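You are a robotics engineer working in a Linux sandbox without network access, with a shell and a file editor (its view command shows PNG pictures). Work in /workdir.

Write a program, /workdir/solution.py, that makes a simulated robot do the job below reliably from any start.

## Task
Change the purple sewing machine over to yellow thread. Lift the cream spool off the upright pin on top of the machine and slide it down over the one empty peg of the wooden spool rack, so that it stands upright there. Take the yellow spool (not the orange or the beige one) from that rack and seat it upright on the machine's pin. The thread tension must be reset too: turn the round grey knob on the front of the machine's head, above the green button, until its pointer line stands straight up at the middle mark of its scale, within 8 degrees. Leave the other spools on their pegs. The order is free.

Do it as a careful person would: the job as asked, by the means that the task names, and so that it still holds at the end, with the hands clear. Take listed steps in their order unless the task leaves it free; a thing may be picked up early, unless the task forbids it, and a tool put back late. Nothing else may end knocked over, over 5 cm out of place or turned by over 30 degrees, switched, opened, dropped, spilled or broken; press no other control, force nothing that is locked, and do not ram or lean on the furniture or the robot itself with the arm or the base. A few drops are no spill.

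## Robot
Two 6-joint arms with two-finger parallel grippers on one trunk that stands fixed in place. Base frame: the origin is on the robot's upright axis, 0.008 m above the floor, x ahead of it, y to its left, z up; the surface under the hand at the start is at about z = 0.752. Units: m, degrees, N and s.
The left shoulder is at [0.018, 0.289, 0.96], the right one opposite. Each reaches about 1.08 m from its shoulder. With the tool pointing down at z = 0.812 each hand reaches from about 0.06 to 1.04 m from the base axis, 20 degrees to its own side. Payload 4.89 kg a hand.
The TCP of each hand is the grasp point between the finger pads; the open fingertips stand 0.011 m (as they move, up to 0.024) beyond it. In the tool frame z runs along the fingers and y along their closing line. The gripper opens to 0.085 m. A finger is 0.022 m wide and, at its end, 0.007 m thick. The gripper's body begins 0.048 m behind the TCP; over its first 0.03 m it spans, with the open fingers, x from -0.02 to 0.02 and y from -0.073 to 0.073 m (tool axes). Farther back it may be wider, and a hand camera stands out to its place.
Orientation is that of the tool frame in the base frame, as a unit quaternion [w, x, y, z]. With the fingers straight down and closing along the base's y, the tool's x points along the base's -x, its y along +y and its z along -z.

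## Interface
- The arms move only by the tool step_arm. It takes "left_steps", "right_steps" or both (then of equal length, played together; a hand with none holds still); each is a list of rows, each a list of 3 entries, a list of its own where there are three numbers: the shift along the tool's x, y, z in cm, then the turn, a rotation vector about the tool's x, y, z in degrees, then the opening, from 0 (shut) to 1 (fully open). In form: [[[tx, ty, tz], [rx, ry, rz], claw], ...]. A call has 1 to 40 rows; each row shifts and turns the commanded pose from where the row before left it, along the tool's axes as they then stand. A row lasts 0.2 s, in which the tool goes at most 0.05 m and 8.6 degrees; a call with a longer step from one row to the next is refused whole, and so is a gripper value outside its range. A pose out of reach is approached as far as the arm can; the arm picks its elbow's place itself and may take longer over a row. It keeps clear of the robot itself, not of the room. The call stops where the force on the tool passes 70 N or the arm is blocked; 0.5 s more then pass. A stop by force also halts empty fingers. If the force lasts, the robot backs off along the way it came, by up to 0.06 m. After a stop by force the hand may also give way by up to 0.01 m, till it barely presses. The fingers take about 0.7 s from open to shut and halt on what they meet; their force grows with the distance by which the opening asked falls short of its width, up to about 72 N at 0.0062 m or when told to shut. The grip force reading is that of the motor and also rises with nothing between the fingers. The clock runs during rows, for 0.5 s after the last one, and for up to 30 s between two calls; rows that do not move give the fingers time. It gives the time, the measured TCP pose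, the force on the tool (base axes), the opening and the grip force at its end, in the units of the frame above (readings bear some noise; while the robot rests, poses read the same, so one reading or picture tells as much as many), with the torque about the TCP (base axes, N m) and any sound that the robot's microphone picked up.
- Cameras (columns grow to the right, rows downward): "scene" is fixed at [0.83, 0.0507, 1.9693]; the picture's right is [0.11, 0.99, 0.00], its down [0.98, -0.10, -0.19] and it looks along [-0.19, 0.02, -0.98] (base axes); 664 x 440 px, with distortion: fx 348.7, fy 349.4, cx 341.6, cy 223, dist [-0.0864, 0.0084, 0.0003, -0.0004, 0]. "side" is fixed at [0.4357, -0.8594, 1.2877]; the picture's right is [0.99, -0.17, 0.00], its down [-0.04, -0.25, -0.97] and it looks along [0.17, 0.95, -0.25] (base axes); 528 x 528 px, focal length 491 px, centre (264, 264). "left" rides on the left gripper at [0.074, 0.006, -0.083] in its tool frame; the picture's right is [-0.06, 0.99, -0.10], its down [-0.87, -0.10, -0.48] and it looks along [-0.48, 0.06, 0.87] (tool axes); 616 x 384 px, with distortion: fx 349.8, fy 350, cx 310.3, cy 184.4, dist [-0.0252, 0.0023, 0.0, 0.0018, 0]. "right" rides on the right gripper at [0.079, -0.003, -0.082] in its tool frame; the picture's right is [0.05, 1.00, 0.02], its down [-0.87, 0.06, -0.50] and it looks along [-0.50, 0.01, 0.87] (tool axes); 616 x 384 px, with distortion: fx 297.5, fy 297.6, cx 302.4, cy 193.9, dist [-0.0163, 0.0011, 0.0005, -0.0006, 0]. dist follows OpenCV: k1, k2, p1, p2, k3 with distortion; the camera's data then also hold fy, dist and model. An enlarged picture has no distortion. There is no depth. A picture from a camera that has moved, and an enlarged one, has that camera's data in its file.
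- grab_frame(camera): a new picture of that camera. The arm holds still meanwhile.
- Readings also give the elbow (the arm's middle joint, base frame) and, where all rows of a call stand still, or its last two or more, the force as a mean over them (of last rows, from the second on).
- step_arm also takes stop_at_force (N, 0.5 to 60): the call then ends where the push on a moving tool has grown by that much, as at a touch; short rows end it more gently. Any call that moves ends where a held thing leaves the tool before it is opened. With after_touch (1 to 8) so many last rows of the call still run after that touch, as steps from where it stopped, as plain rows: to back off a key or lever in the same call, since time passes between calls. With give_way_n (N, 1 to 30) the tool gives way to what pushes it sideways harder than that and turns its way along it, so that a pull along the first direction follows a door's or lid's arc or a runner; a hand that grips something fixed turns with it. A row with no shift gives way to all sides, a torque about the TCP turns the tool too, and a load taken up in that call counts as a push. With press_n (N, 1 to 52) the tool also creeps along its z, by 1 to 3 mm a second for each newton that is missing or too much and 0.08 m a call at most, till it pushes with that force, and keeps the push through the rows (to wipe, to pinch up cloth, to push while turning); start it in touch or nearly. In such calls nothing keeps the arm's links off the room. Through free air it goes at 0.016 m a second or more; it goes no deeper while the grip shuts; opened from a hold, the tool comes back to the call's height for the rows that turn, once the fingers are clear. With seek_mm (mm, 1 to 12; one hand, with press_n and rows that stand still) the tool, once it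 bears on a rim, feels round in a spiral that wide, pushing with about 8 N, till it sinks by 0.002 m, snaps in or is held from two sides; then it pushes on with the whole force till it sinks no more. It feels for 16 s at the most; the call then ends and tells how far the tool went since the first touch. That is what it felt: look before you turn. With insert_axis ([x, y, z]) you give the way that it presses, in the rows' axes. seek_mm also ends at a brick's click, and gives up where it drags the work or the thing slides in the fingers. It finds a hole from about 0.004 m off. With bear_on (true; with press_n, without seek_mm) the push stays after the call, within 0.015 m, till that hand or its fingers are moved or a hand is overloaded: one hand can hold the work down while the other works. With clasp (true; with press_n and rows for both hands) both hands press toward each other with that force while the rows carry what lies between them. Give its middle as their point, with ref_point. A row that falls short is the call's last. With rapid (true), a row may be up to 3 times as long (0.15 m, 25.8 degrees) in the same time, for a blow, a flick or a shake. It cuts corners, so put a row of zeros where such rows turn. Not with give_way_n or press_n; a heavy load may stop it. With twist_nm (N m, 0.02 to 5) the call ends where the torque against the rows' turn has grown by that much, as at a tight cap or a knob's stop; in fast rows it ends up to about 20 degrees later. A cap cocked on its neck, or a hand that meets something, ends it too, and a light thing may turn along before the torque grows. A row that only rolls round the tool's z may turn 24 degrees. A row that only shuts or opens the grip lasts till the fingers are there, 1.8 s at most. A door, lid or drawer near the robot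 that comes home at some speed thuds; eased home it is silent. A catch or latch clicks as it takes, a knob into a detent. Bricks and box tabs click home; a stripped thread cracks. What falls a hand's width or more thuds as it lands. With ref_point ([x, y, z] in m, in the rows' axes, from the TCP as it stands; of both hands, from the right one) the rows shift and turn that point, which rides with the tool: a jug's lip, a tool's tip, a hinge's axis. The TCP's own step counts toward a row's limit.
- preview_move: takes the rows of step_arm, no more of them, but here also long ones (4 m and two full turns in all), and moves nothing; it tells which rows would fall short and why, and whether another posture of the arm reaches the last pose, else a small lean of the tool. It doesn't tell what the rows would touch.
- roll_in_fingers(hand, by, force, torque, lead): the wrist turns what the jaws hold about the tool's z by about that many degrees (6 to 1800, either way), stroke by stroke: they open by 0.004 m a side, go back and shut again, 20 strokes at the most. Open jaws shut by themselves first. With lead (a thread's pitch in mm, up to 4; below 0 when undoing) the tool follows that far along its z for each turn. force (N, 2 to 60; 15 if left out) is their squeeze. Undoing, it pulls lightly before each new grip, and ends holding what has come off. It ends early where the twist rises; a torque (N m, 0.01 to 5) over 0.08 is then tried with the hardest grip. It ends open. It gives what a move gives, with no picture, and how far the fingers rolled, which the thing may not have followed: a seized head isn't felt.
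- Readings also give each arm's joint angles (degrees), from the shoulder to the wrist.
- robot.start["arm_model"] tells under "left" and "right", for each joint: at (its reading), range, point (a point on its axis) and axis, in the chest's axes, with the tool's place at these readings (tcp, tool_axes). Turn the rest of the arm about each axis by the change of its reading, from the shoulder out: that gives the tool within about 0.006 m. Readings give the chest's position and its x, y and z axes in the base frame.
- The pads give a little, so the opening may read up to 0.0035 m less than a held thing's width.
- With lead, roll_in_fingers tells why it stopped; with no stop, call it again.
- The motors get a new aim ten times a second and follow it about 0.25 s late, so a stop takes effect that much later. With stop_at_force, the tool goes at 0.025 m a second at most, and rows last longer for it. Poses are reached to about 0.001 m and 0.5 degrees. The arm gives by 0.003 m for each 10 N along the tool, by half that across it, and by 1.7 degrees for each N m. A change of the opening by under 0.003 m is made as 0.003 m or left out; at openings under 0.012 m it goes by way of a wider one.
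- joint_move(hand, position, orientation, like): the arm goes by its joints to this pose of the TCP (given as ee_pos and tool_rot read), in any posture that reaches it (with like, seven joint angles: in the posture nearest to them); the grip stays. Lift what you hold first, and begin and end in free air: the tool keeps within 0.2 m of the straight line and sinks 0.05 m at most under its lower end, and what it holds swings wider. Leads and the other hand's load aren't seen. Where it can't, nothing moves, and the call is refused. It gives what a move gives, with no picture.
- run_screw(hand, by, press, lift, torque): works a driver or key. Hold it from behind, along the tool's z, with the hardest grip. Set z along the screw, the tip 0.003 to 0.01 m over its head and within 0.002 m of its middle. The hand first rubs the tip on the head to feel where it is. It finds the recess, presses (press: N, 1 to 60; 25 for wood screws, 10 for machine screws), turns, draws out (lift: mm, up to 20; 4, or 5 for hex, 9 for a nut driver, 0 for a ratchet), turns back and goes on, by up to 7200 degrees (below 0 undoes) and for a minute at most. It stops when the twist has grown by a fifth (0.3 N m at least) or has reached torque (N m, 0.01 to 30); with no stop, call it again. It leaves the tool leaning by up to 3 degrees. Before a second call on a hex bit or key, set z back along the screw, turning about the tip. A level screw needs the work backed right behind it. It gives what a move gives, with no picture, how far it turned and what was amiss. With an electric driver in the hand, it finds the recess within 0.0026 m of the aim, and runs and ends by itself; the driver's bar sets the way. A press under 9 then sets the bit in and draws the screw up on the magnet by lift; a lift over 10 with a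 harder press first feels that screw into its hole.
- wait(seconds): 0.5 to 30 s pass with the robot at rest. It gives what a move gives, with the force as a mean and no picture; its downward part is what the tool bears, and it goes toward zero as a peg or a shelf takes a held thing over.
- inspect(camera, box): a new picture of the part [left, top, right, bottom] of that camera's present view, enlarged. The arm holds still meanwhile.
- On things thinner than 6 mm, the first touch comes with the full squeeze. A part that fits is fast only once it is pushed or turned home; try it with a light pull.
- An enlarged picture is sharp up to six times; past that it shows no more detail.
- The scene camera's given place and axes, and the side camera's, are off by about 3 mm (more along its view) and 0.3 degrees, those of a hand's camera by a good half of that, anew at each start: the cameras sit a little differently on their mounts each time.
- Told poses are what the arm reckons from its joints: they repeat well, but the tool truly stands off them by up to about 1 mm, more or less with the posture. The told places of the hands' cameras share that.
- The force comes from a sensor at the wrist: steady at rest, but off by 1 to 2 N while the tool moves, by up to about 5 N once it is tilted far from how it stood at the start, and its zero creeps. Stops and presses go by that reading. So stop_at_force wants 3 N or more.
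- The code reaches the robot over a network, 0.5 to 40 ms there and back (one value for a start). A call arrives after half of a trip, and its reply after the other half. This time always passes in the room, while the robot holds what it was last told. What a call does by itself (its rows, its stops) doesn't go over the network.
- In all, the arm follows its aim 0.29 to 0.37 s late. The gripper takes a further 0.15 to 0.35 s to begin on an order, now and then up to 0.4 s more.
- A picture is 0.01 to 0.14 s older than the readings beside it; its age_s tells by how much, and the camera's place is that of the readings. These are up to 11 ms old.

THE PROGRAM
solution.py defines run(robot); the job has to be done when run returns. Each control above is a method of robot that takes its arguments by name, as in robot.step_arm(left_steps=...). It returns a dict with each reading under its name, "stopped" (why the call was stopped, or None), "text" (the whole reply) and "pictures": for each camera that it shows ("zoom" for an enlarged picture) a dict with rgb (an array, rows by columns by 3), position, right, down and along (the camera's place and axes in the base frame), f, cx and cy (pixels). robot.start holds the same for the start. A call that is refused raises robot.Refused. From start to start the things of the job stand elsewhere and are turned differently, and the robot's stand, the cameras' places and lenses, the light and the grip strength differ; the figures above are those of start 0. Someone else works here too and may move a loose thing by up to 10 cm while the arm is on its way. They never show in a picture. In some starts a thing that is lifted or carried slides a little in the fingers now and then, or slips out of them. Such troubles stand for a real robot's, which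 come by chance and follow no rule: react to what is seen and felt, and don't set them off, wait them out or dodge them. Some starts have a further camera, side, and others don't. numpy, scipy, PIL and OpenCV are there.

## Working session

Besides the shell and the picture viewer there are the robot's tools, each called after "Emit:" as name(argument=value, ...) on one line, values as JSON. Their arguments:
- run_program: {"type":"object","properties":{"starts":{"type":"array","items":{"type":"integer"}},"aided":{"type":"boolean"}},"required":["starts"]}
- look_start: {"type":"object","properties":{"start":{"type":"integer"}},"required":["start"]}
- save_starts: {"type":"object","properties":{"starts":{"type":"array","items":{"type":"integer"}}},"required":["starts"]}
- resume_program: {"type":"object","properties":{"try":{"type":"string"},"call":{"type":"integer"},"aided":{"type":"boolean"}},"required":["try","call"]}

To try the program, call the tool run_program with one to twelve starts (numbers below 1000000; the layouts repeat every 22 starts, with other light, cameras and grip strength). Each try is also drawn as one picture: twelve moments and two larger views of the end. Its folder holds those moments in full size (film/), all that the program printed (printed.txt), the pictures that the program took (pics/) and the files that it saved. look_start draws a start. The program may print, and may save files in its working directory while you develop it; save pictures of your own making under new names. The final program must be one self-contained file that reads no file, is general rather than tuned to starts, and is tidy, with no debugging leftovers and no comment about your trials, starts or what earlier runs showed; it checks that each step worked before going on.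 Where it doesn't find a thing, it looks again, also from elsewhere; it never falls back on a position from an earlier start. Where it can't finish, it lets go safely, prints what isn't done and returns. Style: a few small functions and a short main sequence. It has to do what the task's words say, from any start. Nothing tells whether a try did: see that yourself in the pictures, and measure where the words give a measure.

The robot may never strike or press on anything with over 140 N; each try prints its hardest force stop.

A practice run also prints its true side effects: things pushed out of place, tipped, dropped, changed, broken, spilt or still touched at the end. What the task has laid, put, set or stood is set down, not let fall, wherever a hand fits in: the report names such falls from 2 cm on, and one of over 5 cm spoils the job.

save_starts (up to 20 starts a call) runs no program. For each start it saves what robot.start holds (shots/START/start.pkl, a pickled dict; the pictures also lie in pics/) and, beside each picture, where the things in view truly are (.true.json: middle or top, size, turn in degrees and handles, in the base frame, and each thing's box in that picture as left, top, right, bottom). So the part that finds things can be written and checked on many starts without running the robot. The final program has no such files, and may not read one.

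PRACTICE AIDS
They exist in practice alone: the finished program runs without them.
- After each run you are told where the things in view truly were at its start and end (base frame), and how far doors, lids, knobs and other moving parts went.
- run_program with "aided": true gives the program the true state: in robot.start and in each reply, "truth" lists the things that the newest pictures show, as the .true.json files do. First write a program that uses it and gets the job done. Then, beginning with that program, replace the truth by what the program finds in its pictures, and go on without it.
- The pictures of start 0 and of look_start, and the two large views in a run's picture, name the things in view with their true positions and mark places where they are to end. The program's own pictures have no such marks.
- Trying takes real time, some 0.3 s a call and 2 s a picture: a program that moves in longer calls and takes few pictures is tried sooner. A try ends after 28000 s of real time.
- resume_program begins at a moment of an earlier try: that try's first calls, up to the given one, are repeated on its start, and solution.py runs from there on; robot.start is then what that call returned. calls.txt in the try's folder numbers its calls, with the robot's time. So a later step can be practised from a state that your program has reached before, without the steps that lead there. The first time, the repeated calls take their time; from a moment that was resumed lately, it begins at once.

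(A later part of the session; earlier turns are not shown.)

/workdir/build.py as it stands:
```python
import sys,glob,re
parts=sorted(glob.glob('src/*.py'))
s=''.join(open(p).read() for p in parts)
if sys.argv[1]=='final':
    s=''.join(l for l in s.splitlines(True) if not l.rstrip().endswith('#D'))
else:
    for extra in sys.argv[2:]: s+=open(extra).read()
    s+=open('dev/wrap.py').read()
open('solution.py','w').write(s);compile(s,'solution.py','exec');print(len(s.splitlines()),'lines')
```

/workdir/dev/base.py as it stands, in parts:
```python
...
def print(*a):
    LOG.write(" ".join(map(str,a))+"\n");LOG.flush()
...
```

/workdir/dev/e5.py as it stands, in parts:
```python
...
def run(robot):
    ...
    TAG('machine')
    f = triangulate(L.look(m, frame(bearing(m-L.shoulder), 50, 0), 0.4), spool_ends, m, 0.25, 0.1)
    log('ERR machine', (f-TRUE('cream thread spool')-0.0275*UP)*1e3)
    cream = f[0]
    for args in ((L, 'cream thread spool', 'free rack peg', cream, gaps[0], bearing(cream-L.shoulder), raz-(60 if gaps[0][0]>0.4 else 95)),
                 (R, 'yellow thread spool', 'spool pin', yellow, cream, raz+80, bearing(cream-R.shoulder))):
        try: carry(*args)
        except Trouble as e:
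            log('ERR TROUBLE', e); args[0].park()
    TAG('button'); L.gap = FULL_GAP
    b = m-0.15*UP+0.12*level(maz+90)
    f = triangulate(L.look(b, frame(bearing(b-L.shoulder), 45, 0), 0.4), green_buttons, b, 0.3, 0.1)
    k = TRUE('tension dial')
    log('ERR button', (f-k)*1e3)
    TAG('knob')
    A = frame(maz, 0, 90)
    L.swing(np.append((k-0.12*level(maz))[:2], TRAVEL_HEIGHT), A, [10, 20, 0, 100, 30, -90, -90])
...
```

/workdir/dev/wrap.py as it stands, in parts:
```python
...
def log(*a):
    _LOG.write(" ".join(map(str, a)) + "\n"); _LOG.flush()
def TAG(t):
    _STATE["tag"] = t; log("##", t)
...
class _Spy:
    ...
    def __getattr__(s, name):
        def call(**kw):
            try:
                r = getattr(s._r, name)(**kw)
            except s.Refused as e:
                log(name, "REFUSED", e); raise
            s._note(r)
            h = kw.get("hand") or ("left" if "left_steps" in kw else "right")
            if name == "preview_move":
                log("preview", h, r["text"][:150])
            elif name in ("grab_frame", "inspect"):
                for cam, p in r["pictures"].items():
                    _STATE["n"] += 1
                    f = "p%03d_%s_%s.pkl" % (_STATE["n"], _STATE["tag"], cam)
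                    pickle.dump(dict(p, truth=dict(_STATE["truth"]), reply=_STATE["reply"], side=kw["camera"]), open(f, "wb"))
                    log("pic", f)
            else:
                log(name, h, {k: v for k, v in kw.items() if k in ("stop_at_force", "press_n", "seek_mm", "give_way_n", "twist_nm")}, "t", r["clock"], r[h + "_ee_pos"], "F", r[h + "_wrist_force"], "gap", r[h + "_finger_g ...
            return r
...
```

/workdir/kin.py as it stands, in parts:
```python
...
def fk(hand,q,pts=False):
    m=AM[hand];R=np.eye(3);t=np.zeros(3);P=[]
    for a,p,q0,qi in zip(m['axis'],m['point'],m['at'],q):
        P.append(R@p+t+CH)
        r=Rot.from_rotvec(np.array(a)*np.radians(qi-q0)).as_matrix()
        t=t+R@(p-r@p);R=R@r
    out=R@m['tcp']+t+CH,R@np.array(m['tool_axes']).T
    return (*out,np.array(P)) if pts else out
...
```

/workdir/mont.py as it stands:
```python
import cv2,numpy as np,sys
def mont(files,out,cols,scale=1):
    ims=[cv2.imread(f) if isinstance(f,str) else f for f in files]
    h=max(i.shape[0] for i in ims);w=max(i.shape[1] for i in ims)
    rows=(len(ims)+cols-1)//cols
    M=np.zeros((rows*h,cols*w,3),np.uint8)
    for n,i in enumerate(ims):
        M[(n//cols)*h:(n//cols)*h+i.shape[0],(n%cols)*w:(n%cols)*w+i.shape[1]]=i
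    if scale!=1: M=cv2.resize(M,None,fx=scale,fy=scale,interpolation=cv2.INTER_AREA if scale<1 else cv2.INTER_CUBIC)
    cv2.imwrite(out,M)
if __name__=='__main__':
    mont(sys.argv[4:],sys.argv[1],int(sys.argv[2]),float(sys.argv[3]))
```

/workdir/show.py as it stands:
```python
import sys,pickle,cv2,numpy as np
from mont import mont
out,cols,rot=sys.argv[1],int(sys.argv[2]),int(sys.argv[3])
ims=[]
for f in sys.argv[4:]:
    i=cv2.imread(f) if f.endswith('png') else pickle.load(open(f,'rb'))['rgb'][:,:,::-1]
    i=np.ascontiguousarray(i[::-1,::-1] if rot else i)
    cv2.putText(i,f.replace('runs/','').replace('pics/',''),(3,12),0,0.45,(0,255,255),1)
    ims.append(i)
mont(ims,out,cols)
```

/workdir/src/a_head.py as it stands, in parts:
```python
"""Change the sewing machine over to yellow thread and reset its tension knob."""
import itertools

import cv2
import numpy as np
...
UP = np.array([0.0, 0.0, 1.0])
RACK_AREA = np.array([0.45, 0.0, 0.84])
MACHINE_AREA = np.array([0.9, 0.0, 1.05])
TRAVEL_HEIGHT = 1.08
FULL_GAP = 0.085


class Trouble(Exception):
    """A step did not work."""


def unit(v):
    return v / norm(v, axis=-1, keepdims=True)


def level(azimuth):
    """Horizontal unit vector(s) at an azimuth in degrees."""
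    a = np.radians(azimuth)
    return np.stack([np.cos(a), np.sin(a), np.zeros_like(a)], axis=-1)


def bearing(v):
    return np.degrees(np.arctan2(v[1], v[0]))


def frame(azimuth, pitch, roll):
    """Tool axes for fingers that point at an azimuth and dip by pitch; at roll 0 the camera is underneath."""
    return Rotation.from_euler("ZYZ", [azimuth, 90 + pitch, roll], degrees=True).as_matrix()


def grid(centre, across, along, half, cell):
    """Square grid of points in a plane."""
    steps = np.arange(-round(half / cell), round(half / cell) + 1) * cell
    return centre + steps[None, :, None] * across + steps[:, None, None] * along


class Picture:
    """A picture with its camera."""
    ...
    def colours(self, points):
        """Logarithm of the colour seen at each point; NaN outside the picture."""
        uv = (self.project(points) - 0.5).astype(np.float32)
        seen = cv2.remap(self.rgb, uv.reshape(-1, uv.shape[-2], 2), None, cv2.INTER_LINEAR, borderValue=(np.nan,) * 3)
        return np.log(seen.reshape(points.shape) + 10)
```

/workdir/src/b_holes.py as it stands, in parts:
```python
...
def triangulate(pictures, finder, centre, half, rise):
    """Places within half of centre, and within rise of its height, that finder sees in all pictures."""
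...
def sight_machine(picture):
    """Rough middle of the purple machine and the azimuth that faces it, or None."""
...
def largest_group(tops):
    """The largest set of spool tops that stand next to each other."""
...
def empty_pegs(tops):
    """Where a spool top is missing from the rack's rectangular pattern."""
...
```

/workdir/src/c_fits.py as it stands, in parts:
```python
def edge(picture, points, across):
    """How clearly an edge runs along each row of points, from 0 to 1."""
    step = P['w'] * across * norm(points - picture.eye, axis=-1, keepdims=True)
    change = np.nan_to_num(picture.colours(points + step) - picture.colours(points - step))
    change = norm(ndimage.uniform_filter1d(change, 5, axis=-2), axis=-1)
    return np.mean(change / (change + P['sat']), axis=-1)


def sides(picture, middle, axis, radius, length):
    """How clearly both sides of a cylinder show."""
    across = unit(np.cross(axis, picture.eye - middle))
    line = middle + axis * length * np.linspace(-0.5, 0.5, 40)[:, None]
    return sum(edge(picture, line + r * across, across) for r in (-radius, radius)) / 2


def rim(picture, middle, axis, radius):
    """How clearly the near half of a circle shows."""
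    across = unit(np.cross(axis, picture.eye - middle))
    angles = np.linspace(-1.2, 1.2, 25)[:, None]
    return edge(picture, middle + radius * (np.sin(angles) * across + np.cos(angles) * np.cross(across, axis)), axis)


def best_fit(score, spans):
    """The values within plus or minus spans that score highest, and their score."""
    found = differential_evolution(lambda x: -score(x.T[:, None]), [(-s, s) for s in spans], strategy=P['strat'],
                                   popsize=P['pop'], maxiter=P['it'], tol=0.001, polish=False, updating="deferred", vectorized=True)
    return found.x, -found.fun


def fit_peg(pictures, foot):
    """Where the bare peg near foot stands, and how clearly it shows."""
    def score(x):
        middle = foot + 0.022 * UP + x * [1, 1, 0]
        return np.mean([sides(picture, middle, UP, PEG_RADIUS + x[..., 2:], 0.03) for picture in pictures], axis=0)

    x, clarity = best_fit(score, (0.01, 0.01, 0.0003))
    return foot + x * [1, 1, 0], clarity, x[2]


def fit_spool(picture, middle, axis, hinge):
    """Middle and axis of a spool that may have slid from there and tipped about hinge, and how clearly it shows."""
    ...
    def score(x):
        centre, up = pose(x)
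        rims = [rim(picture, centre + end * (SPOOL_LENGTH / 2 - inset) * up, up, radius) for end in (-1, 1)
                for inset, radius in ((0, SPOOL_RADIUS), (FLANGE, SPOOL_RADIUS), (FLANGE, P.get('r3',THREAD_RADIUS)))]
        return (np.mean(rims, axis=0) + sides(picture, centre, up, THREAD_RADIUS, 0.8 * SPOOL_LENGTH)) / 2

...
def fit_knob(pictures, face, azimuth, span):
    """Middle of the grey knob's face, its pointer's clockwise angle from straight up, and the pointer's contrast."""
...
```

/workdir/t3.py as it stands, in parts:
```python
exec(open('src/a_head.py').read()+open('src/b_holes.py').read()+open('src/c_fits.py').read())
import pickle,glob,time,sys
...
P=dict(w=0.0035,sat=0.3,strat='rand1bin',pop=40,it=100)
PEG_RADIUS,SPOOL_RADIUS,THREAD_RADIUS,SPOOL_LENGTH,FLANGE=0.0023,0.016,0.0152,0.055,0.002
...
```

```bash
cd /workdir && python - <<'E'
s=open('src/a_head.py').read()
s=s.replace("import itertools\n","import itertools\nfrom collections import namedtuple\n")
s=s.replace("FULL_GAP = 0.085\n","""FULL_GAP = 0.085
GRASP_DEPTH = 0.015
SPOOL_LENGTH, SPOOL_RADIUS, PEG_RADIUS, KNOB_RADIUS = 0.055, 0.016, 0.0022, 0.016

Site = namedtuple("Site", "top neighbours")
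""")
open('src/a_head.py','w').write(s)
s=open('src/c_fits.py').read()
s=s.replace("P['w']","0.0025").replace("P['sat']","0.3").replace("P['strat']",'"rand1bin"').replace("P['pop']","40").replace("P['it']","150")
s=s.replace("""        rims = [rim(picture, centre + end * (SPOOL_LENGTH / 2 - inset) * up, up, radius) for end in (-1, 1)
                for inset, radius in ((0, SPOOL_RADIUS), (FLANGE, SPOOL_RADIUS), (FLANGE, P.get('r3',THREAD_RADIUS)))]
""","""        rims = [rim(picture, centre + end * height * SPOOL_LENGTH * up, up, radius * SPOOL_RADIUS)
                for end in (-1, 1) for height, radius in ((0.5, 1), (0.46, 1), (0.46, 0.87))]
""").replace("THREAD_RADIUS","0.95 * SPOOL_RADIUS")
s=s.replace("""        middle = foot + 0.022 * UP + x * [1, 1, 0]
        return np.mean([sides(picture, middle, UP, PEG_RADIUS + x[..., 2:], 0.03) for picture in pictures], axis=0)

    x, clarity = best_fit(score, (0.01, 0.01, 0.0003))
    return foot + x * [1, 1, 0], clarity, x[2]
""","""        middle = foot + 0.022 * UP + x @ np.eye(2, 3)
        return np.mean([sides(picture, middle, UP, PEG_RADIUS, 0.03) for picture in pictures], axis=0)

    x, clarity = best_fit(score, (0.01, 0.01))
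    return foot + x @ np.eye(2, 3), clarity
""")
open('src/c_fits.py','w').write(s)
s=open('src/b_holes.py').read()
s+='''

def is_yellow(pictures, top):
    """Whether the thread below a spool's top is a strong yellow, taking that top as white."""
    shades = []
    for picture in pictures:
        front = unit((picture.eye - top) * [1, 1, 0])
        thread = grid(top + SPOOL_RADIUS * front - SPOOL_LENGTH / 2 * UP, np.cross(front, UP) / 2, UP, 0.014, 0.002)
        end = grid(top, level(0), level(90), 0.01, 0.002)
        shades.append(np.subtract(*(np.median(picture.colours(part), axis=(0, 1)) for part in (thread, end))))
    hue, saturation, _ = cv2.cvtColor(np.exp([[np.nanmean(shades, axis=0)]]), cv2.COLOR_RGB2HSV)[0, 0]
    return 33 < hue < 68 and saturation > 0.48
'''
open('src/b_holes.py','w').write(s)
E
cat > src/d_arm.py <<'E'


class Arm:
    """One arm, with its gripper and its camera."""

    def __init__(self, robot, side):
        self.robot, self.side, self.reply, self.gap = robot, side, robot.start, FULL_GAP
        outward = 1 if side == "left" else -1
        self.shoulder = np.array([0.03, 0.29 * outward, 0.96])
        self.home = np.array([0.52, 0.6 * outward, 1.18]), frame(0, 70, 0)
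        picture = self.picture()
        self.camera_place = (picture.eye - self.position) @ self.axes
        self.camera_axes = picture.axes @ self.axes

    def reading(self, name):
        return self.reply[f"{self.side}_{name}"]

    @property
    def position(self):
        return np.array(self.reading("ee_pos"))

    @property
    def axes(self):
        return Rotation.from_quat(self.reading("tool_rot"), scalar_first=True).as_matrix()

    @property
    def loaded(self):
        return self.gap == 0 and self.reading("finger_gap") > SPOOL_RADIUS

    def rows(self, poses, step):
        """Rows that lead in straight lines through the poses."""
        rows, position, axes = [], self.position, self.axes
        for goal, goal_axes in poses:
            shift, turn = goal - position, Rotation.from_matrix(axes.T @ goal_axes).as_rotvec()
            count = int(max(norm(shift), 0.25 * norm(turn)) / step) + 1
            shift, turn, position = shift / count, turn / count, goal
            for _ in range(count):
                rows.append([(100 * shift @ axes).tolist(), np.degrees(turn).tolist(), self.gap / FULL_GAP])
                axes = axes @ Rotation.from_rotvec(turn).as_matrix()
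        return rows

    def play(self, rows=(), **options):
        """Play rows, let the hand settle, and tell why it stopped early, if it did."""
        rows = list(rows) + 2 * [[[0, 0, 0], [0, 0, 0], self.gap / FULL_GAP]]
        for first in range(0, len(rows), 40):
            self.reply = self.robot.step_arm(**{f"{self.side}_steps": rows[first:first + 40]}, **options)
            if self.reply["stopped"]:
                break
        return self.reply["stopped"]

    def grip(self, gap):
        self.gap = gap
        self.play()

    def move(self, position, axes=None, step=0.035):
        """Move in a straight line, and make sure of arriving."""
        axes = self.axes if axes is None else axes
        stopped = self.play(self.rows([(position, axes)], step))
        if stopped or norm(self.position - position) > 0.01 or norm(self.axes - axes) > 0.15:
            raise Trouble(f"the {self.side} hand did not arrive ({stopped or 'out of reach'})")

    def feel(self, shift, force=4, step=0.004):
        """Move slowly by shift, and tell whether a touch ended the move."""
        return bool(self.play(self.rows([(self.position + shift, self.axes)], step), stop_at_force=force))

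    def swing(self, position, axes, posture):
        """Move by the joints, into the posture nearest to the given one."""
        turn = Rotation.from_matrix(axes).as_quat(scalar_first=True).tolist()
        self.reply = self.robot.joint_move(hand=self.side, position=position.tolist(), orientation=turn, like=posture)

    def route(self, pose):
        """Poses that lead up, across over everything on the table, and down to pose."""
        ends = (self.position, self.axes), pose
        return [(np.append(at[:2], TRAVEL_HEIGHT), axes) for at, axes in ends if at[2] < TRAVEL_HEIGHT - 0.01] + [pose]

    def reaches(self, first, *others):
        rows = self.rows(self.route(first) + list(others), 0.1)
        return "every row is in reach" in self.robot.preview_move(**{f"{self.side}_steps": rows})["text"]

    def travel(self, *pose):
        for waypoint in self.route(pose):
            self.move(*waypoint)

    def park(self):
        if norm(self.position - self.home[0]) > 0.02:
            self.travel(*self.home)

    def picture(self):
        return Picture(self.robot.grab_frame(camera=self.side)["pictures"][self.side])

    def viewpoints(self, target, axes, distance):
        """Three poses side by side from which the camera sees target clear of the fingers."""
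        rays = np.array([[-0.24, -0.2, 1], [0, -0.28, 1], [0.24, -0.2, 1]]) @ self.camera_axes
        return [(target - axes @ (self.camera_place + distance * ray), axes) for ray in rays]

    def look(self, viewpoints):
        pictures = []
        for pose in viewpoints:
            (self.move if norm(pose[0] - self.position) < 0.2 else self.travel)(*pose)
            if not self.loaded and self.gap < FULL_GAP:
                self.grip(FULL_GAP)
            pictures.append(self.picture())
        return pictures
E
cat > src/e_job.py <<'E'


def overviews(arms, area):
    """Pictures of an area, from the fixed camera first and then from the hands."""
    TAG("scene")  #D
    yield Picture(arms[0].robot.grab_frame(camera="scene")["pictures"]["scene"])
    for arm, aside in itertools.product(arms, (0.6, 0.1)):
        pose = np.array([0.25 + 0.4 * area[0], aside * arm.shoulder[1], 1.33]), frame(0, 80, 0)
        if arm.reaches(pose):
            yield arm.look([pose])[0]


def survey(arms, sight, area, pitch, read, name):
    """Sight a thing, and look at it with a hand from one place after another till read finds it."""
    for arm in arms:
        arm.park()
    for picture, turn in zip(overviews(arms, area), (0, 12, -12, 25, -25)):
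        for arm in arms:
            arm.park()
        guess = sight(picture)
        TAG(name.replace(" ", "").replace("'", ""))  #D
        for arm in sorted(arms, key=lambda a: (a.loaded, norm(a.shoulder - guess[0]))) if guess else ():
            viewpoints = arm.viewpoints(guess[0], frame(guess[1] + turn, pitch, 0), 0.41)
            if arm.reaches(*viewpoints):
                found = read(arm.look(viewpoints), *guess)
                arm.park()
                log("ERR survey", name, arm.side, turn, found and found[0])  #D
                if found:
                    return found
    raise Trouble(f"{name} was not found")


def find_pin(arms):
    def read(pictures, middle, _):
        tops = triangulate(pictures, spool_ends, middle, 0.25, 0.1)
        return Site(max(tops, key=UP.dot), []) if len(tops) else None

    return survey(arms, sight_machine, MACHINE_AREA, 47, read, "the spool on the machine")


def find_empty_peg(arms):
    def read(pictures, middle, _):
        tops = largest_group(triangulate(pictures, spool_ends, middle, 0.28, 0.08))
        gaps = empty_pegs(tops) if len(tops) > 6 else []
        return Site(gaps[0], tops) if len(gaps) == 1 else None

    return survey(arms, sight_rack, RACK_AREA, 80, read, "the empty peg")


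def find_yellow(arms):
    def read(pictures, middle, _):
        tops = largest_group(triangulate(pictures, spool_ends, middle, 0.28, 0.08))
        yellow = np.array([is_yellow(pictures, top) for top in tops])
        return Site(tops[yellow][0], tops[~yellow]) if yellow.sum() == 1 else None

    return survey(arms, sight_rack, RACK_AREA, 80, read, "the yellow spool")


def find_knob(arms):
    def sight_head(picture):
        machine = sight_machine(picture)
        return machine and (machine[0] + 0.2 * level(machine[1] + 90) - 0.15 * UP, machine[1])

    def read(pictures, head, azimuth):
        buttons = triangulate(pictures, green_buttons, head, 0.3, 0.1)
        return (fit_knob(pictures, buttons[0] + 0.06 * UP, azimuth, 0.03)[0], azimuth) if len(buttons) else None

    return survey(arms, sight_head, MACHINE_AREA, 42, read, "the tension knob")


def close_views(arm, site, azimuth):
    return arm.viewpoints(site.top - 0.025 * UP, frame(azimuth, 50, 0), 0.25)


def clearance(site, azimuth):
    """Room that fingers, knuckles, palm and camera keep from the neighbouring spools and the step under them."""
    parts = [(0.008, 0.024, 0.012), (-0.025, 0.04, 0.008), (-0.06, 0, 0.035), (-0.11, 0, 0.035)]
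    rooms = [norm((site.top + ahead * level(azimuth) + aside * level(azimuth + side) - other)[:2])
             - radius - SPOOL_RADIUS - 0.7 * max(other[2] - site.top[2], 0)
             for other in site.neighbours for ahead, aside, radius in parts for side in (-90, 90)]
    return min(rooms + [0.008])


def approach(arm, site, pitch, *via):
    """The roomiest azimuth from which the arm can look at a site and work there, or None."""
    turns = sorted(range(-120, 121, 15) if len(site.neighbours) else (-10, 0, 10), key=abs)
    for azimuth in sorted(bearing(site.top - arm.shoulder) + turns, key=lambda a: -clearance(site, a)):
        poses = [(site.top + height * UP, frame(azimuth + margin, pitch, 0))
                 for height, margin in ((0.06, 0), (-0.03, -4), (-0.03, 4), (0.06, 0))]
        if clearance(site, azimuth) > -0.012 and arm.reaches(*via, *close_views(arm, site, azimuth), *poses):
            return azimuth
    return None


def choose_grasp(arms, source, seat):
    """An arm, a pitch and an azimuth with which to take a spool from source so that it can be put on seat."""
    nearest = sorted(arms, key=lambda arm: sum(norm(site.top - arm.shoulder) for site in (source, seat)))
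    options = [(arm, pitch, approach(arm, source, pitch), approach(arm, seat, pitch))
               for pitch in (42, 50, 36) for arm in nearest]
    log("ERR options", [(o[0].side[0], o[1], *[a and round(a) for a in o[2:]]) for o in options])  #D
    for arm, pitch, azimuth, seat_azimuth in options:
        if azimuth is not None and seat_azimuth is not None:
            return arm, pitch, azimuth
    raise Trouble("neither arm reaches both places")


def see_spool(arm, site, azimuth, yellow):
    """The top of the spool that should stand at a site."""
    pictures = arm.look(close_views(arm, site, azimuth))
    tops = triangulate(pictures, spool_ends, site.top, 0.012, 0.009)
    log("ERR see", (tops - site.top) * 1e3)  #D
    if len(tops) == 0 or is_yellow(pictures, tops[0]) != yellow:
        raise Trouble("the spool does not stand where it should")
    return tops[0]


def spool_in_hand(arm, pitch):
    """Lower end and axis of the spool between the fingers."""
    axis = arm.axes @ frame(0, pitch, 0)[2]
    middle = arm.position + (GRASP_DEPTH - SPOOL_LENGTH / 2) * axis
    nominal = middle  #D
    middle, axis, clarity = fit_spool(arm.picture(), middle, axis, arm.axes[:, 1])
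    log("ERR hand", (middle - nominal) @ arm.axes @ frame(0, pitch, 0).T * 1e3, "tilt", np.degrees(axis @ np.cross(arm.axes[:, 1], UP)), "q", clarity * 10)  #D
    if clarity < 0.3:
        raise Trouble("no spool shows between the fingers")
    return middle - SPOOL_LENGTH / 2 * axis, axis


def lift_off(arm, site, pitch, azimuth, yellow):
    """Take the spool at a site and draw it straight up off its peg."""
    TAG("spool")  #D
    top = see_spool(arm, site, azimuth, yellow)
    arm.gap = 2 * SPOOL_RADIUS + 0.016
    arm.move(top + 0.04 * UP, frame(azimuth, pitch, 0))
    if arm.feel(top - GRASP_DEPTH * UP - arm.position):
        raise Trouble("the fingers met something on their way down")
    TAG("between")  #D
    spool_in_hand(arm, pitch)
    arm.grip(0)
    arm.move(arm.position + (SPOOL_LENGTH + 0.012) * UP, step=0.006)
    if not arm.loaded:
        raise Trouble("the spool is not in the fingers")


def line_up(arm, pitch, point):
    """Hold the spool upright, however it has slid in the fingers, with its lower end at point."""
    end, axis = spool_in_hand(arm, pitch)
    tilt = np.cross(axis, UP)
    for share in (1, 0.6, 0) if norm(tilt) > 0.06 else (0,):
        turn = Rotation.from_rotvec(share * tilt).as_matrix()
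        pose = point + turn @ (arm.position - end), turn @ arm.axes
        if share == 0 or arm.reaches(pose):
            return arm.move(*pose)


def slide_on(arm, pitch, foot):
    """Lower the held spool over the peg at foot, and tell whether it went all the way down."""
    line_up(arm, pitch, foot + (SPOOL_LENGTH + 0.004) * UP)
    above = arm.position

    def left_to_go():
        return arm.position[2] - above[2] + SPOOL_LENGTH + 0.004

    arm.feel(-(left_to_go() + 0.014) * UP, step=0.002)
    log("ERR left", left_to_go() * 1e3)  #D
    if left_to_go() > SPOOL_LENGTH / 2:
        arm.play(press_n=6, seek_mm=5, insert_axis=(-UP @ arm.axes).tolist())
        log("ERR seek", left_to_go() * 1e3, (arm.position - above)[:2] * 1e3)  #D
    if 0.003 < left_to_go() < 0.035:
        arm.feel(-(left_to_go() + 0.014) * UP, force=10, step=0.002)
        log("ERR push", left_to_go() * 1e3)  #D
    if left_to_go() < 0.012:
        return True
    arm.move(above + 0.008 * UP, step=0.01)
    return False


def put_on(arm, site, pitch, yellow):
    """Seat the held spool at a site, let go, and see that it stands there."""
    azimuth = approach(arm, site, pitch)
    if azimuth is None:
        raise Trouble("the peg is out of reach")
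    TAG("peg")  #D
    foot, clarity = fit_peg(arm.look(close_views(arm, site, azimuth)), site.top - SPOOL_LENGTH * UP)
    log("ERR peg", round(azimuth), (foot - site.top)[:2] * 1e3, "q", clarity * 10)  #D
    if clarity < 0.42:
        raise Trouble("the bare peg does not show where it should")
    top = foot + SPOOL_LENGTH * UP
    arm.move(top + 0.055 * UP, frame(azimuth, pitch, 0))
    TAG("held")  #D
    if not any(slide_on(arm, pitch, foot) for _ in range(3)):
        raise Trouble("the spool does not go down over the peg")
    let_go(arm)
    TAG("check")  #D
    see_spool(arm, site._replace(top=top), azimuth, yellow)


def let_go(arm):
    arm.grip(2 * SPOOL_RADIUS + 0.009)
    arm.move(arm.position + 0.06 * UP, step=0.01)


def stand_on_table(arm, pitch):
    """Get rid of a held spool gently, between the rack and the machine."""
    place = np.append((RACK_AREA + MACHINE_AREA + arm.shoulder * [0, 1, 0])[:2] / 2, TRAVEL_HEIGHT)
    arm.travel(place, frame(0, pitch, 0))
    arm.feel(-0.4 * UP)
    let_go(arm)


def move_spool(arms, find_source, find_seat, yellow):
    """Bring a spool from its peg to another, looking afresh after each mishap."""
    arm = pitch = None
    for _ in range(4):
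        try:
            seat = find_seat()
            if not (arm and arm.loaded):
                source = find_source()
                arm, pitch, azimuth = choose_grasp(arms, source, seat)
                lift_off(arm, source, pitch, azimuth, yellow)
            return put_on(arm, seat, pitch, yellow)
        except Trouble as trouble:
            log("ERR TROUBLE", trouble)  #D
            print(f"Setback: {trouble}.")
    if arm and arm.loaded:
        stand_on_table(arm, pitch)
    raise Trouble(f"the {'yellow spool is not on the pin' if yellow else 'cream spool is not on the rack'}")


def change_thread(arms):
    pin = find_pin(arms)
    move_spool(arms, lambda: pin, lambda: find_empty_peg(arms), yellow=False)
    move_spool(arms, lambda: find_yellow(arms), lambda: pin, yellow=True)


def turn_knob(arm, face, azimuth, angle):
    """Pinch the knob from above and below, clear of the lever beside it, and turn it clockwise by angle."""
    before = face - 0.05 * level(azimuth)
    arm.gap = 2 * KNOB_RADIUS + 0.016
    arm.move(before, frame(azimuth, 0, 90 - angle / 2))
    if arm.feel(face - 0.013 * level(azimuth) - arm.position):
        arm.move(before)
        return
    arm.grip(2 * KNOB_RADIUS - 0.004)
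    arm.play(4 * [[[0, 0, 0], [0, 0, angle / 4], arm.gap / FULL_GAP]], twist_nm=1.0)
    arm.grip(2 * KNOB_RADIUS + 0.016)
    arm.move(before)


def reset_tension(arms):
    """Turn the knob till its pointer is seen to stand straight up."""
    arm = arms[0]
    face, azimuth = find_knob(arms)
    posture = arm.reading("joint angles")
    above = face - 0.12 * level(azimuth) + 0.22 * UP
    arm.swing(above, frame(azimuth, 0, 90), WRIST_HIGH)
    try:
        for distance in (0.19, 0.18, 0.2, 0.17, 0.21):
            TAG("knob")  #D
            pictures = arm.look(arm.viewpoints(face, frame(azimuth + 10, 0, 90), distance))
            seen, angle, contrast = fit_knob(pictures, face, azimuth, 0.02)
            log("ERR knob", (seen - face) * 1e3, angle, "q", contrast * 100)  #D
            if contrast > 0.025:
                if abs(angle) < 3:
                    return
                turn_knob(arm, seen, azimuth, float(np.clip(-angle, -42, 42)))
        raise Trouble("the pointer was not seen to stand straight up")
    finally:
        arm.move(above - 0.22 * UP)
        arm.move(above)
        arm.swing(*arm.home, posture)


def run(robot):
    arms = Arm(robot, "left"), Arm(robot, "right")
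    for name, step in (("changing the thread", change_thread), ("resetting the tension", reset_tension)):
        try:
            step(arms)
        except (Trouble, robot.Refused) as trouble:
            log("ERR NOT DONE", trouble)  #D
            print(f"Not done: {name}; {trouble}.")
E
sed -i 's/^FULL_GAP = 0.085/WRIST_HIGH = [10, 20, 0, 100, 30, -90, -90]\nFULL_GAP = 0.085/' src/a_head.py
cat > errs.py <<'E'
import sys,re,glob
for r in sorted(glob.glob('runs/%s*'%sys.argv[1])):
    L=[l[4:] for l in open(r+'/log.txt') if l.startswith('ERR') and (len(sys.argv)<3 or re.search(sys.argv[2],l))]
    s='|'.join(L).replace('[','').replace(']','').replace("'",'').replace('the ','').replace(',','').replace('None','-')
    print('==',r.split('start')[1],re.sub(r'\s+',' ',re.sub(r'-?\d+\.\d*(e[-+]\d+)?',lambda m:'%.1f'%float(m.group()),s)))
E
cat > t10.py <<'E'
from t5 import *
rng=np.random.default_rng(0)
for n,name,dst,raw,z in C:
    g=np.array(raw[0]['truth'][dst]['top']);Ps=[x['P'] for x in raw]
    print(n,'%.2f'%fit_peg(Ps,g)[1],'false %.2f %.2f'%tuple(np.percentile([fit_peg(Ps,g+level(rng.uniform(0,360))*rng.uniform(0.025,0.1))[1] for i in range(20)],[80,100])),end=' | ')
E
python t10.py; python build.py dev
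```

```text
22l 0.60 false 0.31 0.37 | 22r 0.71 false 0.20 0.25 | 23l 0.57 false 0.37 0.46 | 23r 0.76 false 0.15 0.31 | 25l 0.62 false 0.31 0.36 | 25r 0.76 false 0.15 0.40 | 26l 0.67 false 0.39 0.44 | 26r 0.71 false 0.19 0.41 | 27l 0.56 false 0.34 0.42 | 27r 0.71 false 0.27 0.47 | 28l 0.65 false 0.32 0.49 | 28r 0.72 false 0.15 0.29 | 31l 0.55 false 0.32 0.43 | 31r 0.77 false 0.24 0.41 | 32l 0.64 false 0.34 0.39 | 32r 0.77 false 0.20 0.25 | 24l 0.68 false 0.32 0.39 | 24r 0.61 false 0.16 0.25 | 710 lines
```

Emit:
run_program(starts=[1023,1024,1025])

```text
start 1023: the program ran to its end; ended at 207 s after 209 calls; force stops 1, the hardest at 70 N; side effects: none; picture: runs/010_start1023/film.png
truly, at the start (base frame, m): cream thread spool middle [1.003, 0.155, 1.036], turned -85.0 degrees; free rack peg top [0.425, 0.303, 0.774], turned -86.0 degrees; yellow thread spool middle [0.518, -0.039, 0.832], turned -48.0 degrees; spool pin top [1.003, 0.155, 1.008], turned -85.0 degrees; tension dial middle [0.928, 0.357, 0.95], turned to -38.0 degrees (shut -40.0, open 40.0)
truly, at the end (base frame, m): cream thread spool middle [0.426, 0.305, 0.802], turned -147.0 degrees; free rack peg top [0.426, 0.304, 0.774], turned -86.0 degrees; yellow thread spool middle [1.002, 0.156, 1.036], turned -141.0 degrees; spool pin top [1.003, 0.155, 1.008], turned -85.0 degrees; tension dial middle [0.928, 0.357, 0.95], turned to 0.1 degrees (shut -40.0, open 40.0)
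truly, parts that move: tension dial turns from -40 (shut) to 40 (open) degrees: -38 at the start, -38 to 0.1 on the way, 0.1 at the end; speed control slides from -32 (shut) to 32 (open) mm: 0 at the start, 0 to 0 on the way, 0 at the end; needle button slides from 0 (shut) to 3 (open) mm: -0 at the start, -0 to -0 on the way, -0 at the end; winder spindle turns from 0 (shut) to 360 (open) degrees: 0 at the start, 0 to 0 on the way, 0 at the end; bobbin winder lever turns from 0 (shut) to 35 (open) degrees: 0 at the start, 0 to 0 on the way, 0 at the end; thread take-up slides from -2 (shut) to 36 (open) mm: -0 at the start, -0 to -0 on the way, -0 at the end; hand wheel turns from 0 (shut) to 360 (open) degrees: 0 at the start, 0 to 0 on the way, 0 at the end; reset button slides from 0 (shut) to 3 (open) mm: -0 at the start, -0 to -0 on the way, -0 at the end

start 1024: the program ran to its end; ended at 272 s after 223 calls; force stops 0; side effects: none; picture: runs/010_start1024/film.png
truly, at the start (base frame, m): cream thread spool middle [0.838, -0.079, 1.029], turned -95.0 degrees; free rack peg top [0.368, 0.109, 0.767], turned -96.0 degrees; yellow thread spool middle [0.398, -0.244, 0.825], turned -70.0 degrees; spool pin top [0.838, -0.079, 1.001], turned -95.0 degrees; tension dial middle [0.801, 0.133, 0.943], turned to -38.0 degrees (shut -40.0, open 40.0); orange thread spool middle [0.405, -0.186, 0.825], turned -12.0 degrees; red thread spool middle [0.411, -0.129, 0.825], turned -49.0 degrees; pink thread spool middle [0.417, -0.071, 0.825], turned -86.0 degrees; bobbin winder lever middle [0.8, -0.27, 1.011], turned to 0.0 degrees (shut 0.0, open 35.0); purple thread spool middle [0.423, -0.013, 0.825], turned -123.0 degrees; winder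 spindle middle [0.806, -0.236, 1.002], turned to 0.0 degrees (shut 0.0, open 360.0); teal thread spool middle [0.435, 0.102, 0.825], turned 163.0 degrees; blue thread spool middle [0.429, 0.044, 0.825], turned -160.0 degrees; brown thread spool middle [0.337, -0.179, 0.795], turned 89.0 degrees
truly, at the end (base frame, m): cream thread spool middle [0.368, 0.109, 0.795], turned -67.0 degrees; free rack peg top [0.369, 0.11, 0.767], turned -96.0 degrees; yellow thread spool middle [0.839, -0.079, 1.029], turned -141.0 degrees; spool pin top [0.838, -0.079, 1.001], turned -95.0 degrees; tension dial middle [0.801, 0.133, 0.943], turned to -38.0 degrees (shut -40.0, open 40.0); scrap bowl middle [0.502, -0.559, 0.782], turned -151.0 degrees; spent reel middle [0.493, -0.568, 0.778], turned -151.0 degrees; spent reel middle [0.513, -0.553, 0.778], turned -151.0 degrees; marker cap middle [0.622, 0.618, 0.76], turned -87.0 degrees
truly, parts that move: tension dial turns from -40 (shut) to 40 (open) degrees: -38 at the start, -38 to -38 on the way, -38 at the end; bobbin winder lever turns from 0 (shut) to 35 (open) degrees: 0 at the start, 0 to 0 on the way, 0 at the end; winder spindle turns from 0 (shut) to 360 (open) degrees: 0 at the start, 0 to 0 on the way, 0 at the end; speed control slides from -32 (shut) to 32 (open) mm: 0 at the start, 0 to 0 on the way, 0 at the end; needle button slides from 0 (shut) to 3 (open) mm: -0 at the start, -0 to -0 on the way, -0 at the end; thread take-up slides from -2 (shut) to 36 (open) mm: -0 at the start, -0 to -0 on the way, -0 at the end; hand wheel turns from 0 (shut) to 360 (open) degrees: 0 at the start, 0 to 0 on the way, 0 at the end; reset button slides from 0 (shut) to 3 (open) mm: -0 at the start, -0 to -0 on the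 way, -0 at the end
Setback: the bare peg does not show where it should.
Setback: the bare peg does not show where it should.
Not done: resetting the tension; the left hand did not arrive (stopped in row 4 (left hand): the arm was blocked (hand on something outside); the commanded pose is now the measured one).

start 1025: the program ran to its end; ended at 195 s after 153 calls; force stops 0; side effects: none; picture: runs/010_start1025/film.png
truly, at the start (base frame, m): cream thread spool middle [0.96, 0.032, 1.036], turned -89.0 degrees; free rack peg top [0.488, 0.157, 0.775], turned -92.0 degrees; yellow thread spool middle [0.544, -0.194, 0.832], turned 102.0 degrees; spool pin top [0.96, 0.032, 1.009], turned -89.0 degrees; tension dial middle [0.899, 0.238, 0.951], turned to -38.0 degrees (shut -40.0, open 40.0)
truly, at the end (base frame, m): cream thread spool middle [0.489, 0.157, 0.802], turned -70.0 degrees; free rack peg top [0.489, 0.157, 0.775], turned -92.0 degrees; yellow thread spool middle [0.96, 0.031, 1.036], turned 42.0 degrees; spool pin top [0.96, 0.032, 1.009], turned -89.0 degrees; tension dial middle [0.899, 0.238, 0.951], turned to -38.0 degrees (shut -40.0, open 40.0); spent reel middle [0.705, -0.547, 0.787], turned -145.0 degrees; marker cap middle [0.666, 0.699, 0.767], turned -81.0 degrees; scrap bowl middle [0.713, -0.537, 0.788], turned -145.0 degrees
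truly, parts that move: tension dial turns from -40 (shut) to 40 (open) degrees: -38 at the start, -38 to -38 on the way, -38 at the end; speed control slides from -32 (shut) to 32 (open) mm: 0 at the start, 0 to 0 on the way, 0 at the end; needle button slides from 0 (shut) to 3 (open) mm: -0 at the start, -0 to -0 on the way, -0 at the end; winder spindle turns from 0 (shut) to 360 (open) degrees: 0 at the start, 0 to 0 on the way, 0 at the end; thread take-up slides from -2 (shut) to 36 (open) mm: -0 at the start, -0 to -0 on the way, -0 at the end; bobbin winder lever turns from 0 (shut) to 35 (open) degrees: 0 at the start, 0 to 0 on the way, 0 at the end; reset button slides from 0 (shut) to 3 (open) mm: -0 at the start, -0 to -0 on the way, -0 at the end; needle light button slides from 0 (shut) to 3 (open) mm: -0 at the start, -0 to -0 on the way, -0 at the end
Not done: resetting the tension; the left hand did not arrive (stopped in row 4 (left hand): the arm was blocked (hand on something outside); the commanded pose is now the measured one).
```

```bash
cd /workdir && python errs.py 010
```

```text
== 1023 survey spool on machine left 0 1.0 0.2 1.1 |survey empty peg left 0 0.4 0.3 0.8 |options (l 42 -8 -73) (r 42 - -) (l 50 -8 -73) (r 50 - -) (l 36 -8 -73) (r 36 - -) |see 0.3 -1.4 0.2 |hand 1.0 -0.4 -0.7 tilt 2.5 q 5.7 |peg -73 1.2 -3.2 q 5.2 |hand 0.5 1.6 -0.7 tilt 1.9 q 5.4 |left -0.1 |see 0.2 0.2 0.4 |survey yellow spool left 0 0.5 -0.0 0.9 |options (l 42 86 -8) (r 42 87 -) (l 50 86 -8) (r 50 87 -) (l 36 86 -8) (r 36 87 -) |see -5.1 0.1 2.9 |hand 1.2 -0.6 -0.8 tilt 1.5 q 5.6 |peg -8 0.2 -1.4 q 6.9 |hand 0.8 1.6 -0.7 tilt 0.8 q 5.8 |left 0.5 |see -1.5 0.1 0.3 |survey tension knob left 0 0.9 0.4 1.0 |knob -0.1 -4.8 2.7 -37.9 q 7.2 |knob 1.0 -4.8 2.7 -1.0 q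 7.7 
== 1024 survey spool on machine right 0 0.8 -0.1 1.1 |survey empty peg right 0 0.4 0.1 0.8 |options (l 42 -25 1) (r 42 14 35) (l 50 -25 1) (r 50 14 35) (l 36 -25 1) (r 36 14 -) |see -0.1 2.2 2.0 |hand 0.9 0.2 -0.4 tilt 2.8 q 5.8 |peg 1 1.6 1.3 q 4.1 |TROUBLE bare peg does not show where it should |survey empty peg right 0 0.4 0.1 0.8 |peg 1 2.4 1.2 q 4.1 |TROUBLE bare peg does not show where it should |survey empty peg right 0 0.4 0.1 0.8 |peg 1 1.8 1.1 q 4.4 |hand 2.8 -1.5 -1.0 tilt 2.6 q 4.9 |left 0.8 |see -1.9 -0.2 1.7 |survey yellow spool right 0 0.4 -0.2 0.9 |options (r 42 82 14) (l 42 -146 -25) (r 50 82 14) (l 50 -146 -25) (r 36 82 14) (l 36 -146 -25) |see 2.1 2.7 -0.3 |hand 1.0 0.6 0.3 tilt 1.9 q 6.1 |peg 14 -0.3 0.4 q 6.7 |hand 1.0 -2.1 -0.5 tilt 1.4 q 5.8 |left 34.4 |seek 0.1 2.2 0.4 |see 1.1 -0.1 0.6 |survey tension knob left 0 0.8 0.1 0.9 |NOT DONE left hand did not arrive (stopped in row 4 (left hand): arm was blocked (hand on something outside); commanded pose is now measured one) 
== 1025 survey spool on machine right 0 1.0 0.0 1.1 |survey empty peg right 0 0.5 0.2 0.8 |options (l 42 -16 -2) (r 42 19 -1) (l 50 -16 -2) (r 50 19 -1) (l 36 -16 -2) (r 36 19 -1) |see 2.1 3.8 0.6 |hand 0.0 0.5 -0.8 tilt -0.4 q 6.2 |peg -2 2.5 4.4 q 4.7 |hand -0.4 0.9 -1.4 tilt 1.2 q 5.4 |left 1.9 |see -0.5 -0.3 1.8 |survey yellow spool right 0 0.5 -0.2 0.9 |options (r 42 85 19) (l 42 -134 -16) (r 50 85 19) (l 50 -134 -16) (r 36 85 19) (l 36 -134 -16) |see 4.1 1.6 -2.3 |hand 1.5 0.9 -0.9 tilt 1.1 q 6.1 |peg 19 1.0 1.0 q 7.3 |hand -2.5 -1.8 0.6 tilt 0.6 q 6.0 |left -0.7 |see -0.8 -1.1 0.1 |survey tension knob left 0 0.9 0.2 1.0 |NOT DONE left hand did not arrive (stopped in row 4 (left hand): arm was blocked (hand on something outside); commanded pose is now measured one) 
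```

```bash
cd /workdir && grep -B3 -A1 "stopped in" runs/010_start1023/log.txt | sed 's/step_arm //; s/| \[.*//' | cut -c1-330; for s in 1024 1025; do echo; grep -m1 -A3 "^joint_move" runs/010_start$s/log.txt | sed 's/step_arm //; s/| \[.*//' | cut -c1-200; done; R=runs/010_start; python show.py my/a.png 3 1 $(ls ${R}1024/p*_peg_left.pkl | head -3) $(ls ${R}1025/p*_peg_left.pkl | head -3)
```

```text
pic p018_held_left.pkl
ERR hand [ 0.5363  1.6068 -0.6727] tilt 1.941129522237137 q 5.372161865234375
left {} t 67.0 [0.428, 0.3014, 0.875] F [1.9, -0.9, -0.7] gap 0.0304 q [-34.6, -5.2, 0.0, 148.9, 125.5, 44.6, -114.7] None 
left {'stop_at_force': 4} t 73.8 [0.4268, 0.3024, 0.8159] F [2.1, -1.6, -0.1] gap 0.0304 q [-34.8, 8.9, 0.0, 152.2, 142.7, 44.7, -115.0] stopped in row 32 (left hand): the force on the tool changed by as much as was asked; the commanded pose now lies on the row's line, as far along as the tool got | 
ERR left -0.10000000000004103
--
pic p033_held_left.pkl
ERR hand [ 0.8011  1.5622 -0.7252] tilt 0.7987671692125663 q 5.845034122467041
left {} t 136.2 [1.0058, 0.1552, 1.1093] F [-0.4, -1.6, 0.0] gap 0.0317 q [7.8, 52.0, 0.0, 41.7, 141.8, 90.0, 0.3] None 
left {'stop_at_force': 4} t 143.3 [1.0043, 0.1556, 1.0508] F [-0.1, -2.1, 0.9] gap 0.0317 q [7.8, 53.1, 0.0, 48.2, 149.4, 90.0, 0.3] stopped in row 32 (left hand): the force on the tool changed by as much as was asked; the commanded pose now lies on the row's line, as far along as the tool got | 
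ERR left 0.5000000000000039
--
ERR knob [-0.0729 -4.8278  2.6919] -37.94527923962701 q 7.1701527
left {} t 182.2 [0.8726, 0.3504, 0.9534] F [-1.0, -1.8, 0.5] gap 0.0479 q [-4.1, 37.2, 0.0, 91.3, 38.4, -91.3, 109.3] None 
left {'stop_at_force': 4} t 185.3 [0.9092, 0.3523, 0.9538] F [-1.7, -1.2, 0.5] gap 0.0479 q [-4.1, 41.2, 0.0, 83.9, 34.9, -91.4, 109.3] None 
left {} t 186.5 [0.9073, 0.3516, 0.9527] F [-0.9, -2.5, -0.4] gap 0.0317 q [-4.2, 40.9, 0.0, 84.1, 34.2, -90.9, 109.0] stopped in row 1 (left hand): the force on the tool passed its limit at 70 N (the readings are from after the stop); the commanded pose is now the measured one | 
left {'twist_nm': 1.0} t 188.4 [0.9068, 0.3518, 0.9502] F [-1.2, -1.7, 0.4] gap 0.0317 q [-4.2, 41.0, 0.0, 84.3, 34.6, -90.8, 70.9] None 

joint_move left {} t 257.0 [0.6768, 0.1473, 1.1608] F [3.2, 1.7, -1.2] gap 0.0852 q [15.5, 7.4, 0.0, 100.4, 17.7, -98.7, 90.2] None 
## knob
left {} t 259.3 [0.6881, 0.0974, 0.9705] F [3.2, 2.0, -1.3] gap 0.0852 q [25.9, 28.6, 0.0, 103.5, 42.1, -119.2, 89.7] None 
pic p055_knob_left.pkl

joint_move left {} t 180.2 [0.7738, 0.2355, 1.1703] F [-1.8, 2.7, 1.1] gap 0.0852 q [6.6, 15.2, 0.0, 89.6, 14.9, -98.0, 89.8] None 
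## knob
left {} t 182.5 [0.8002, 0.1997, 0.9819] F [-1.4, 2.5, 0.9] gap 0.0852 q [14.6, 34.0, 0.0, 92.0, 35.8, -116.2, 90.2] None 
pic p041_knob_left.pkl
```

View /workdir/my/a.png

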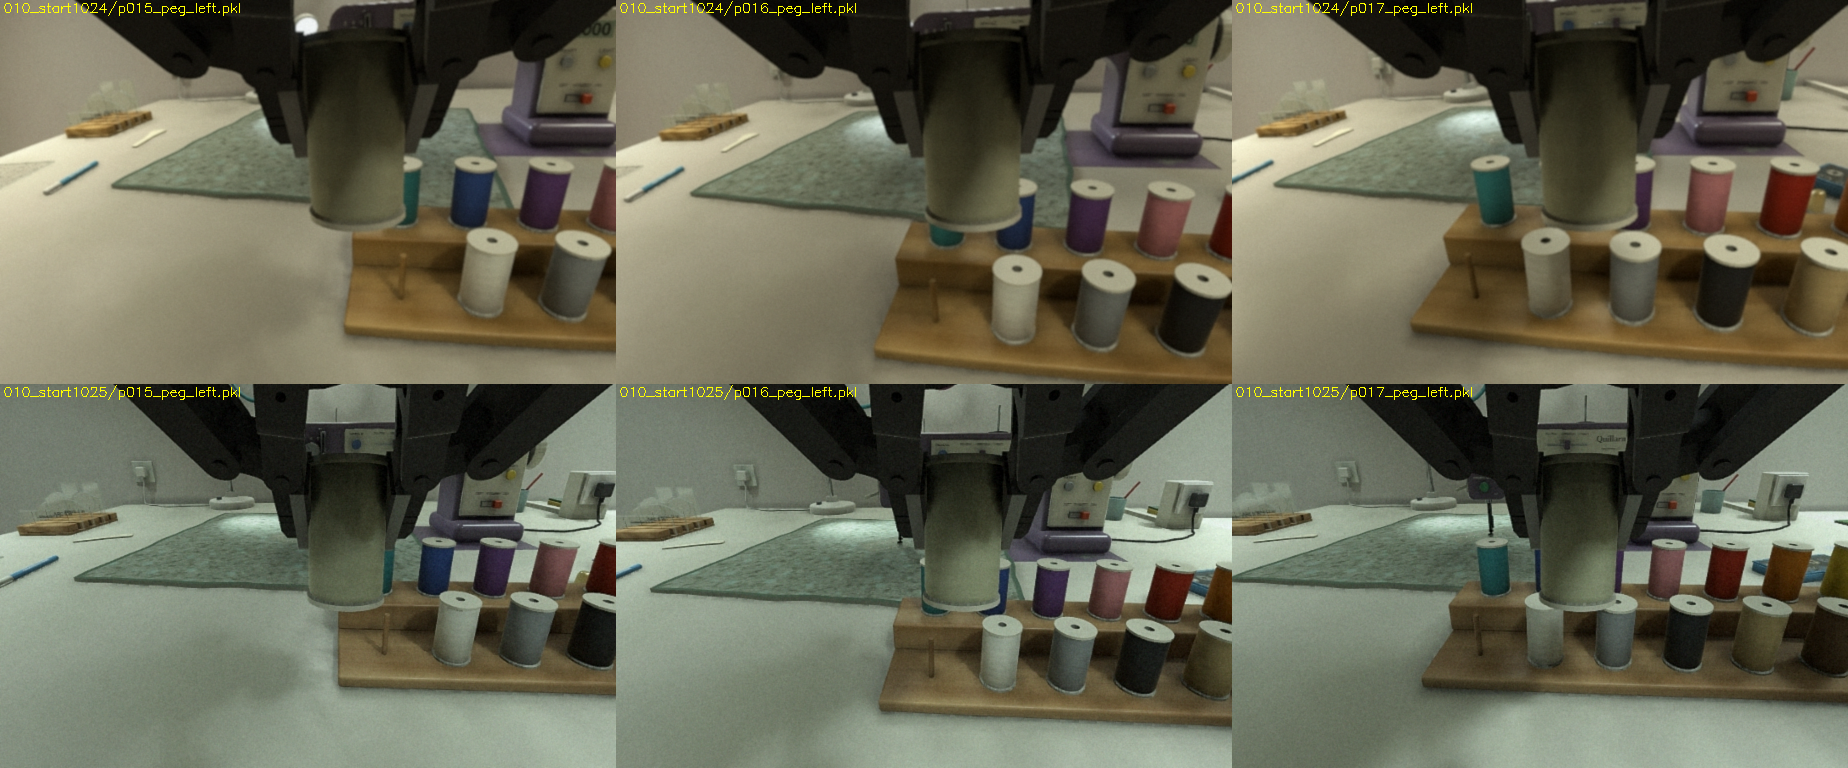

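```bash
cd /workdir && for s in 1024 1025; do grep -B2 -m1 "was blocked" runs/010_start$s/log.txt | sed 's/step_arm //; s/| \[.*//' | cut -c1-150; done; python - <<'E'
import re,numpy as np
from kin import fk
for s in (1024,1025):
    l=[x for x in open(f'/workdir/runs/010_start{s}/log.txt') if 'was blocked' in x][0]
    q=eval(re.search(r' q (\[.*?\])',l).group(1));print(fk('left',q,1)[2][3:].round(3).tolist())
E
grep -n "joint_move" runs/010_start1023/calls.txt | cut -c1-80; sed -n 196,200p runs/010_start1023/calls.txt | cut -c1-100
```

```text
left {} t 260.8 [0.6861, 0.0827, 0.9245] F [3.0, 2.2, -1.7] gap 0.0852 q [27.3, 33.9, 0.0, 103.8, 48.2, -120.1, 89.8] None 
pic p056_knob_left.pkl
left {} t 263.0 [0.6953, 0.0913, 0.9033] F [2.1, 2.0, -2.5] gap 0.0852 q [26.1, 36.5, 0.0, 104.0, 51.4, -119.3, 89.7] stopped in row 4 (left hand): th
left {} t 184.1 [0.7986, 0.1839, 0.9362] F [-1.0, 3.1, 1.1] gap 0.0852 q [16.2, 38.5, 0.0, 92.3, 40.6, -117.8, 90.2] None 
pic p042_knob_left.pkl
left {} t 186.7 [0.8063, 0.1939, 0.9143] F [-0.9, 3.1, 0.4] gap 0.0852 q [14.9, 40.8, 0.0, 93.0, 44.6, -116.2, 89.8] stopped in row 4 (left hand): the
[[0.284, 0.303, 1.301], [0.508, 0.193, 0.999], [0.452, 0.079, 0.999], [0.553, 0.084, 0.9]]
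[[0.327, 0.342, 1.282], [0.6, 0.269, 1.01], [0.567, 0.146, 1.01], [0.667, 0.166, 0.911]]
187:187 174.2 s joint_move
209:209 206.6 s joint_move
196 186.5 s step_arm
197 188.4 s step_arm
198 189.8 s step_arm
199 191.0 s step_arm
200 192.7 s step_arm
```

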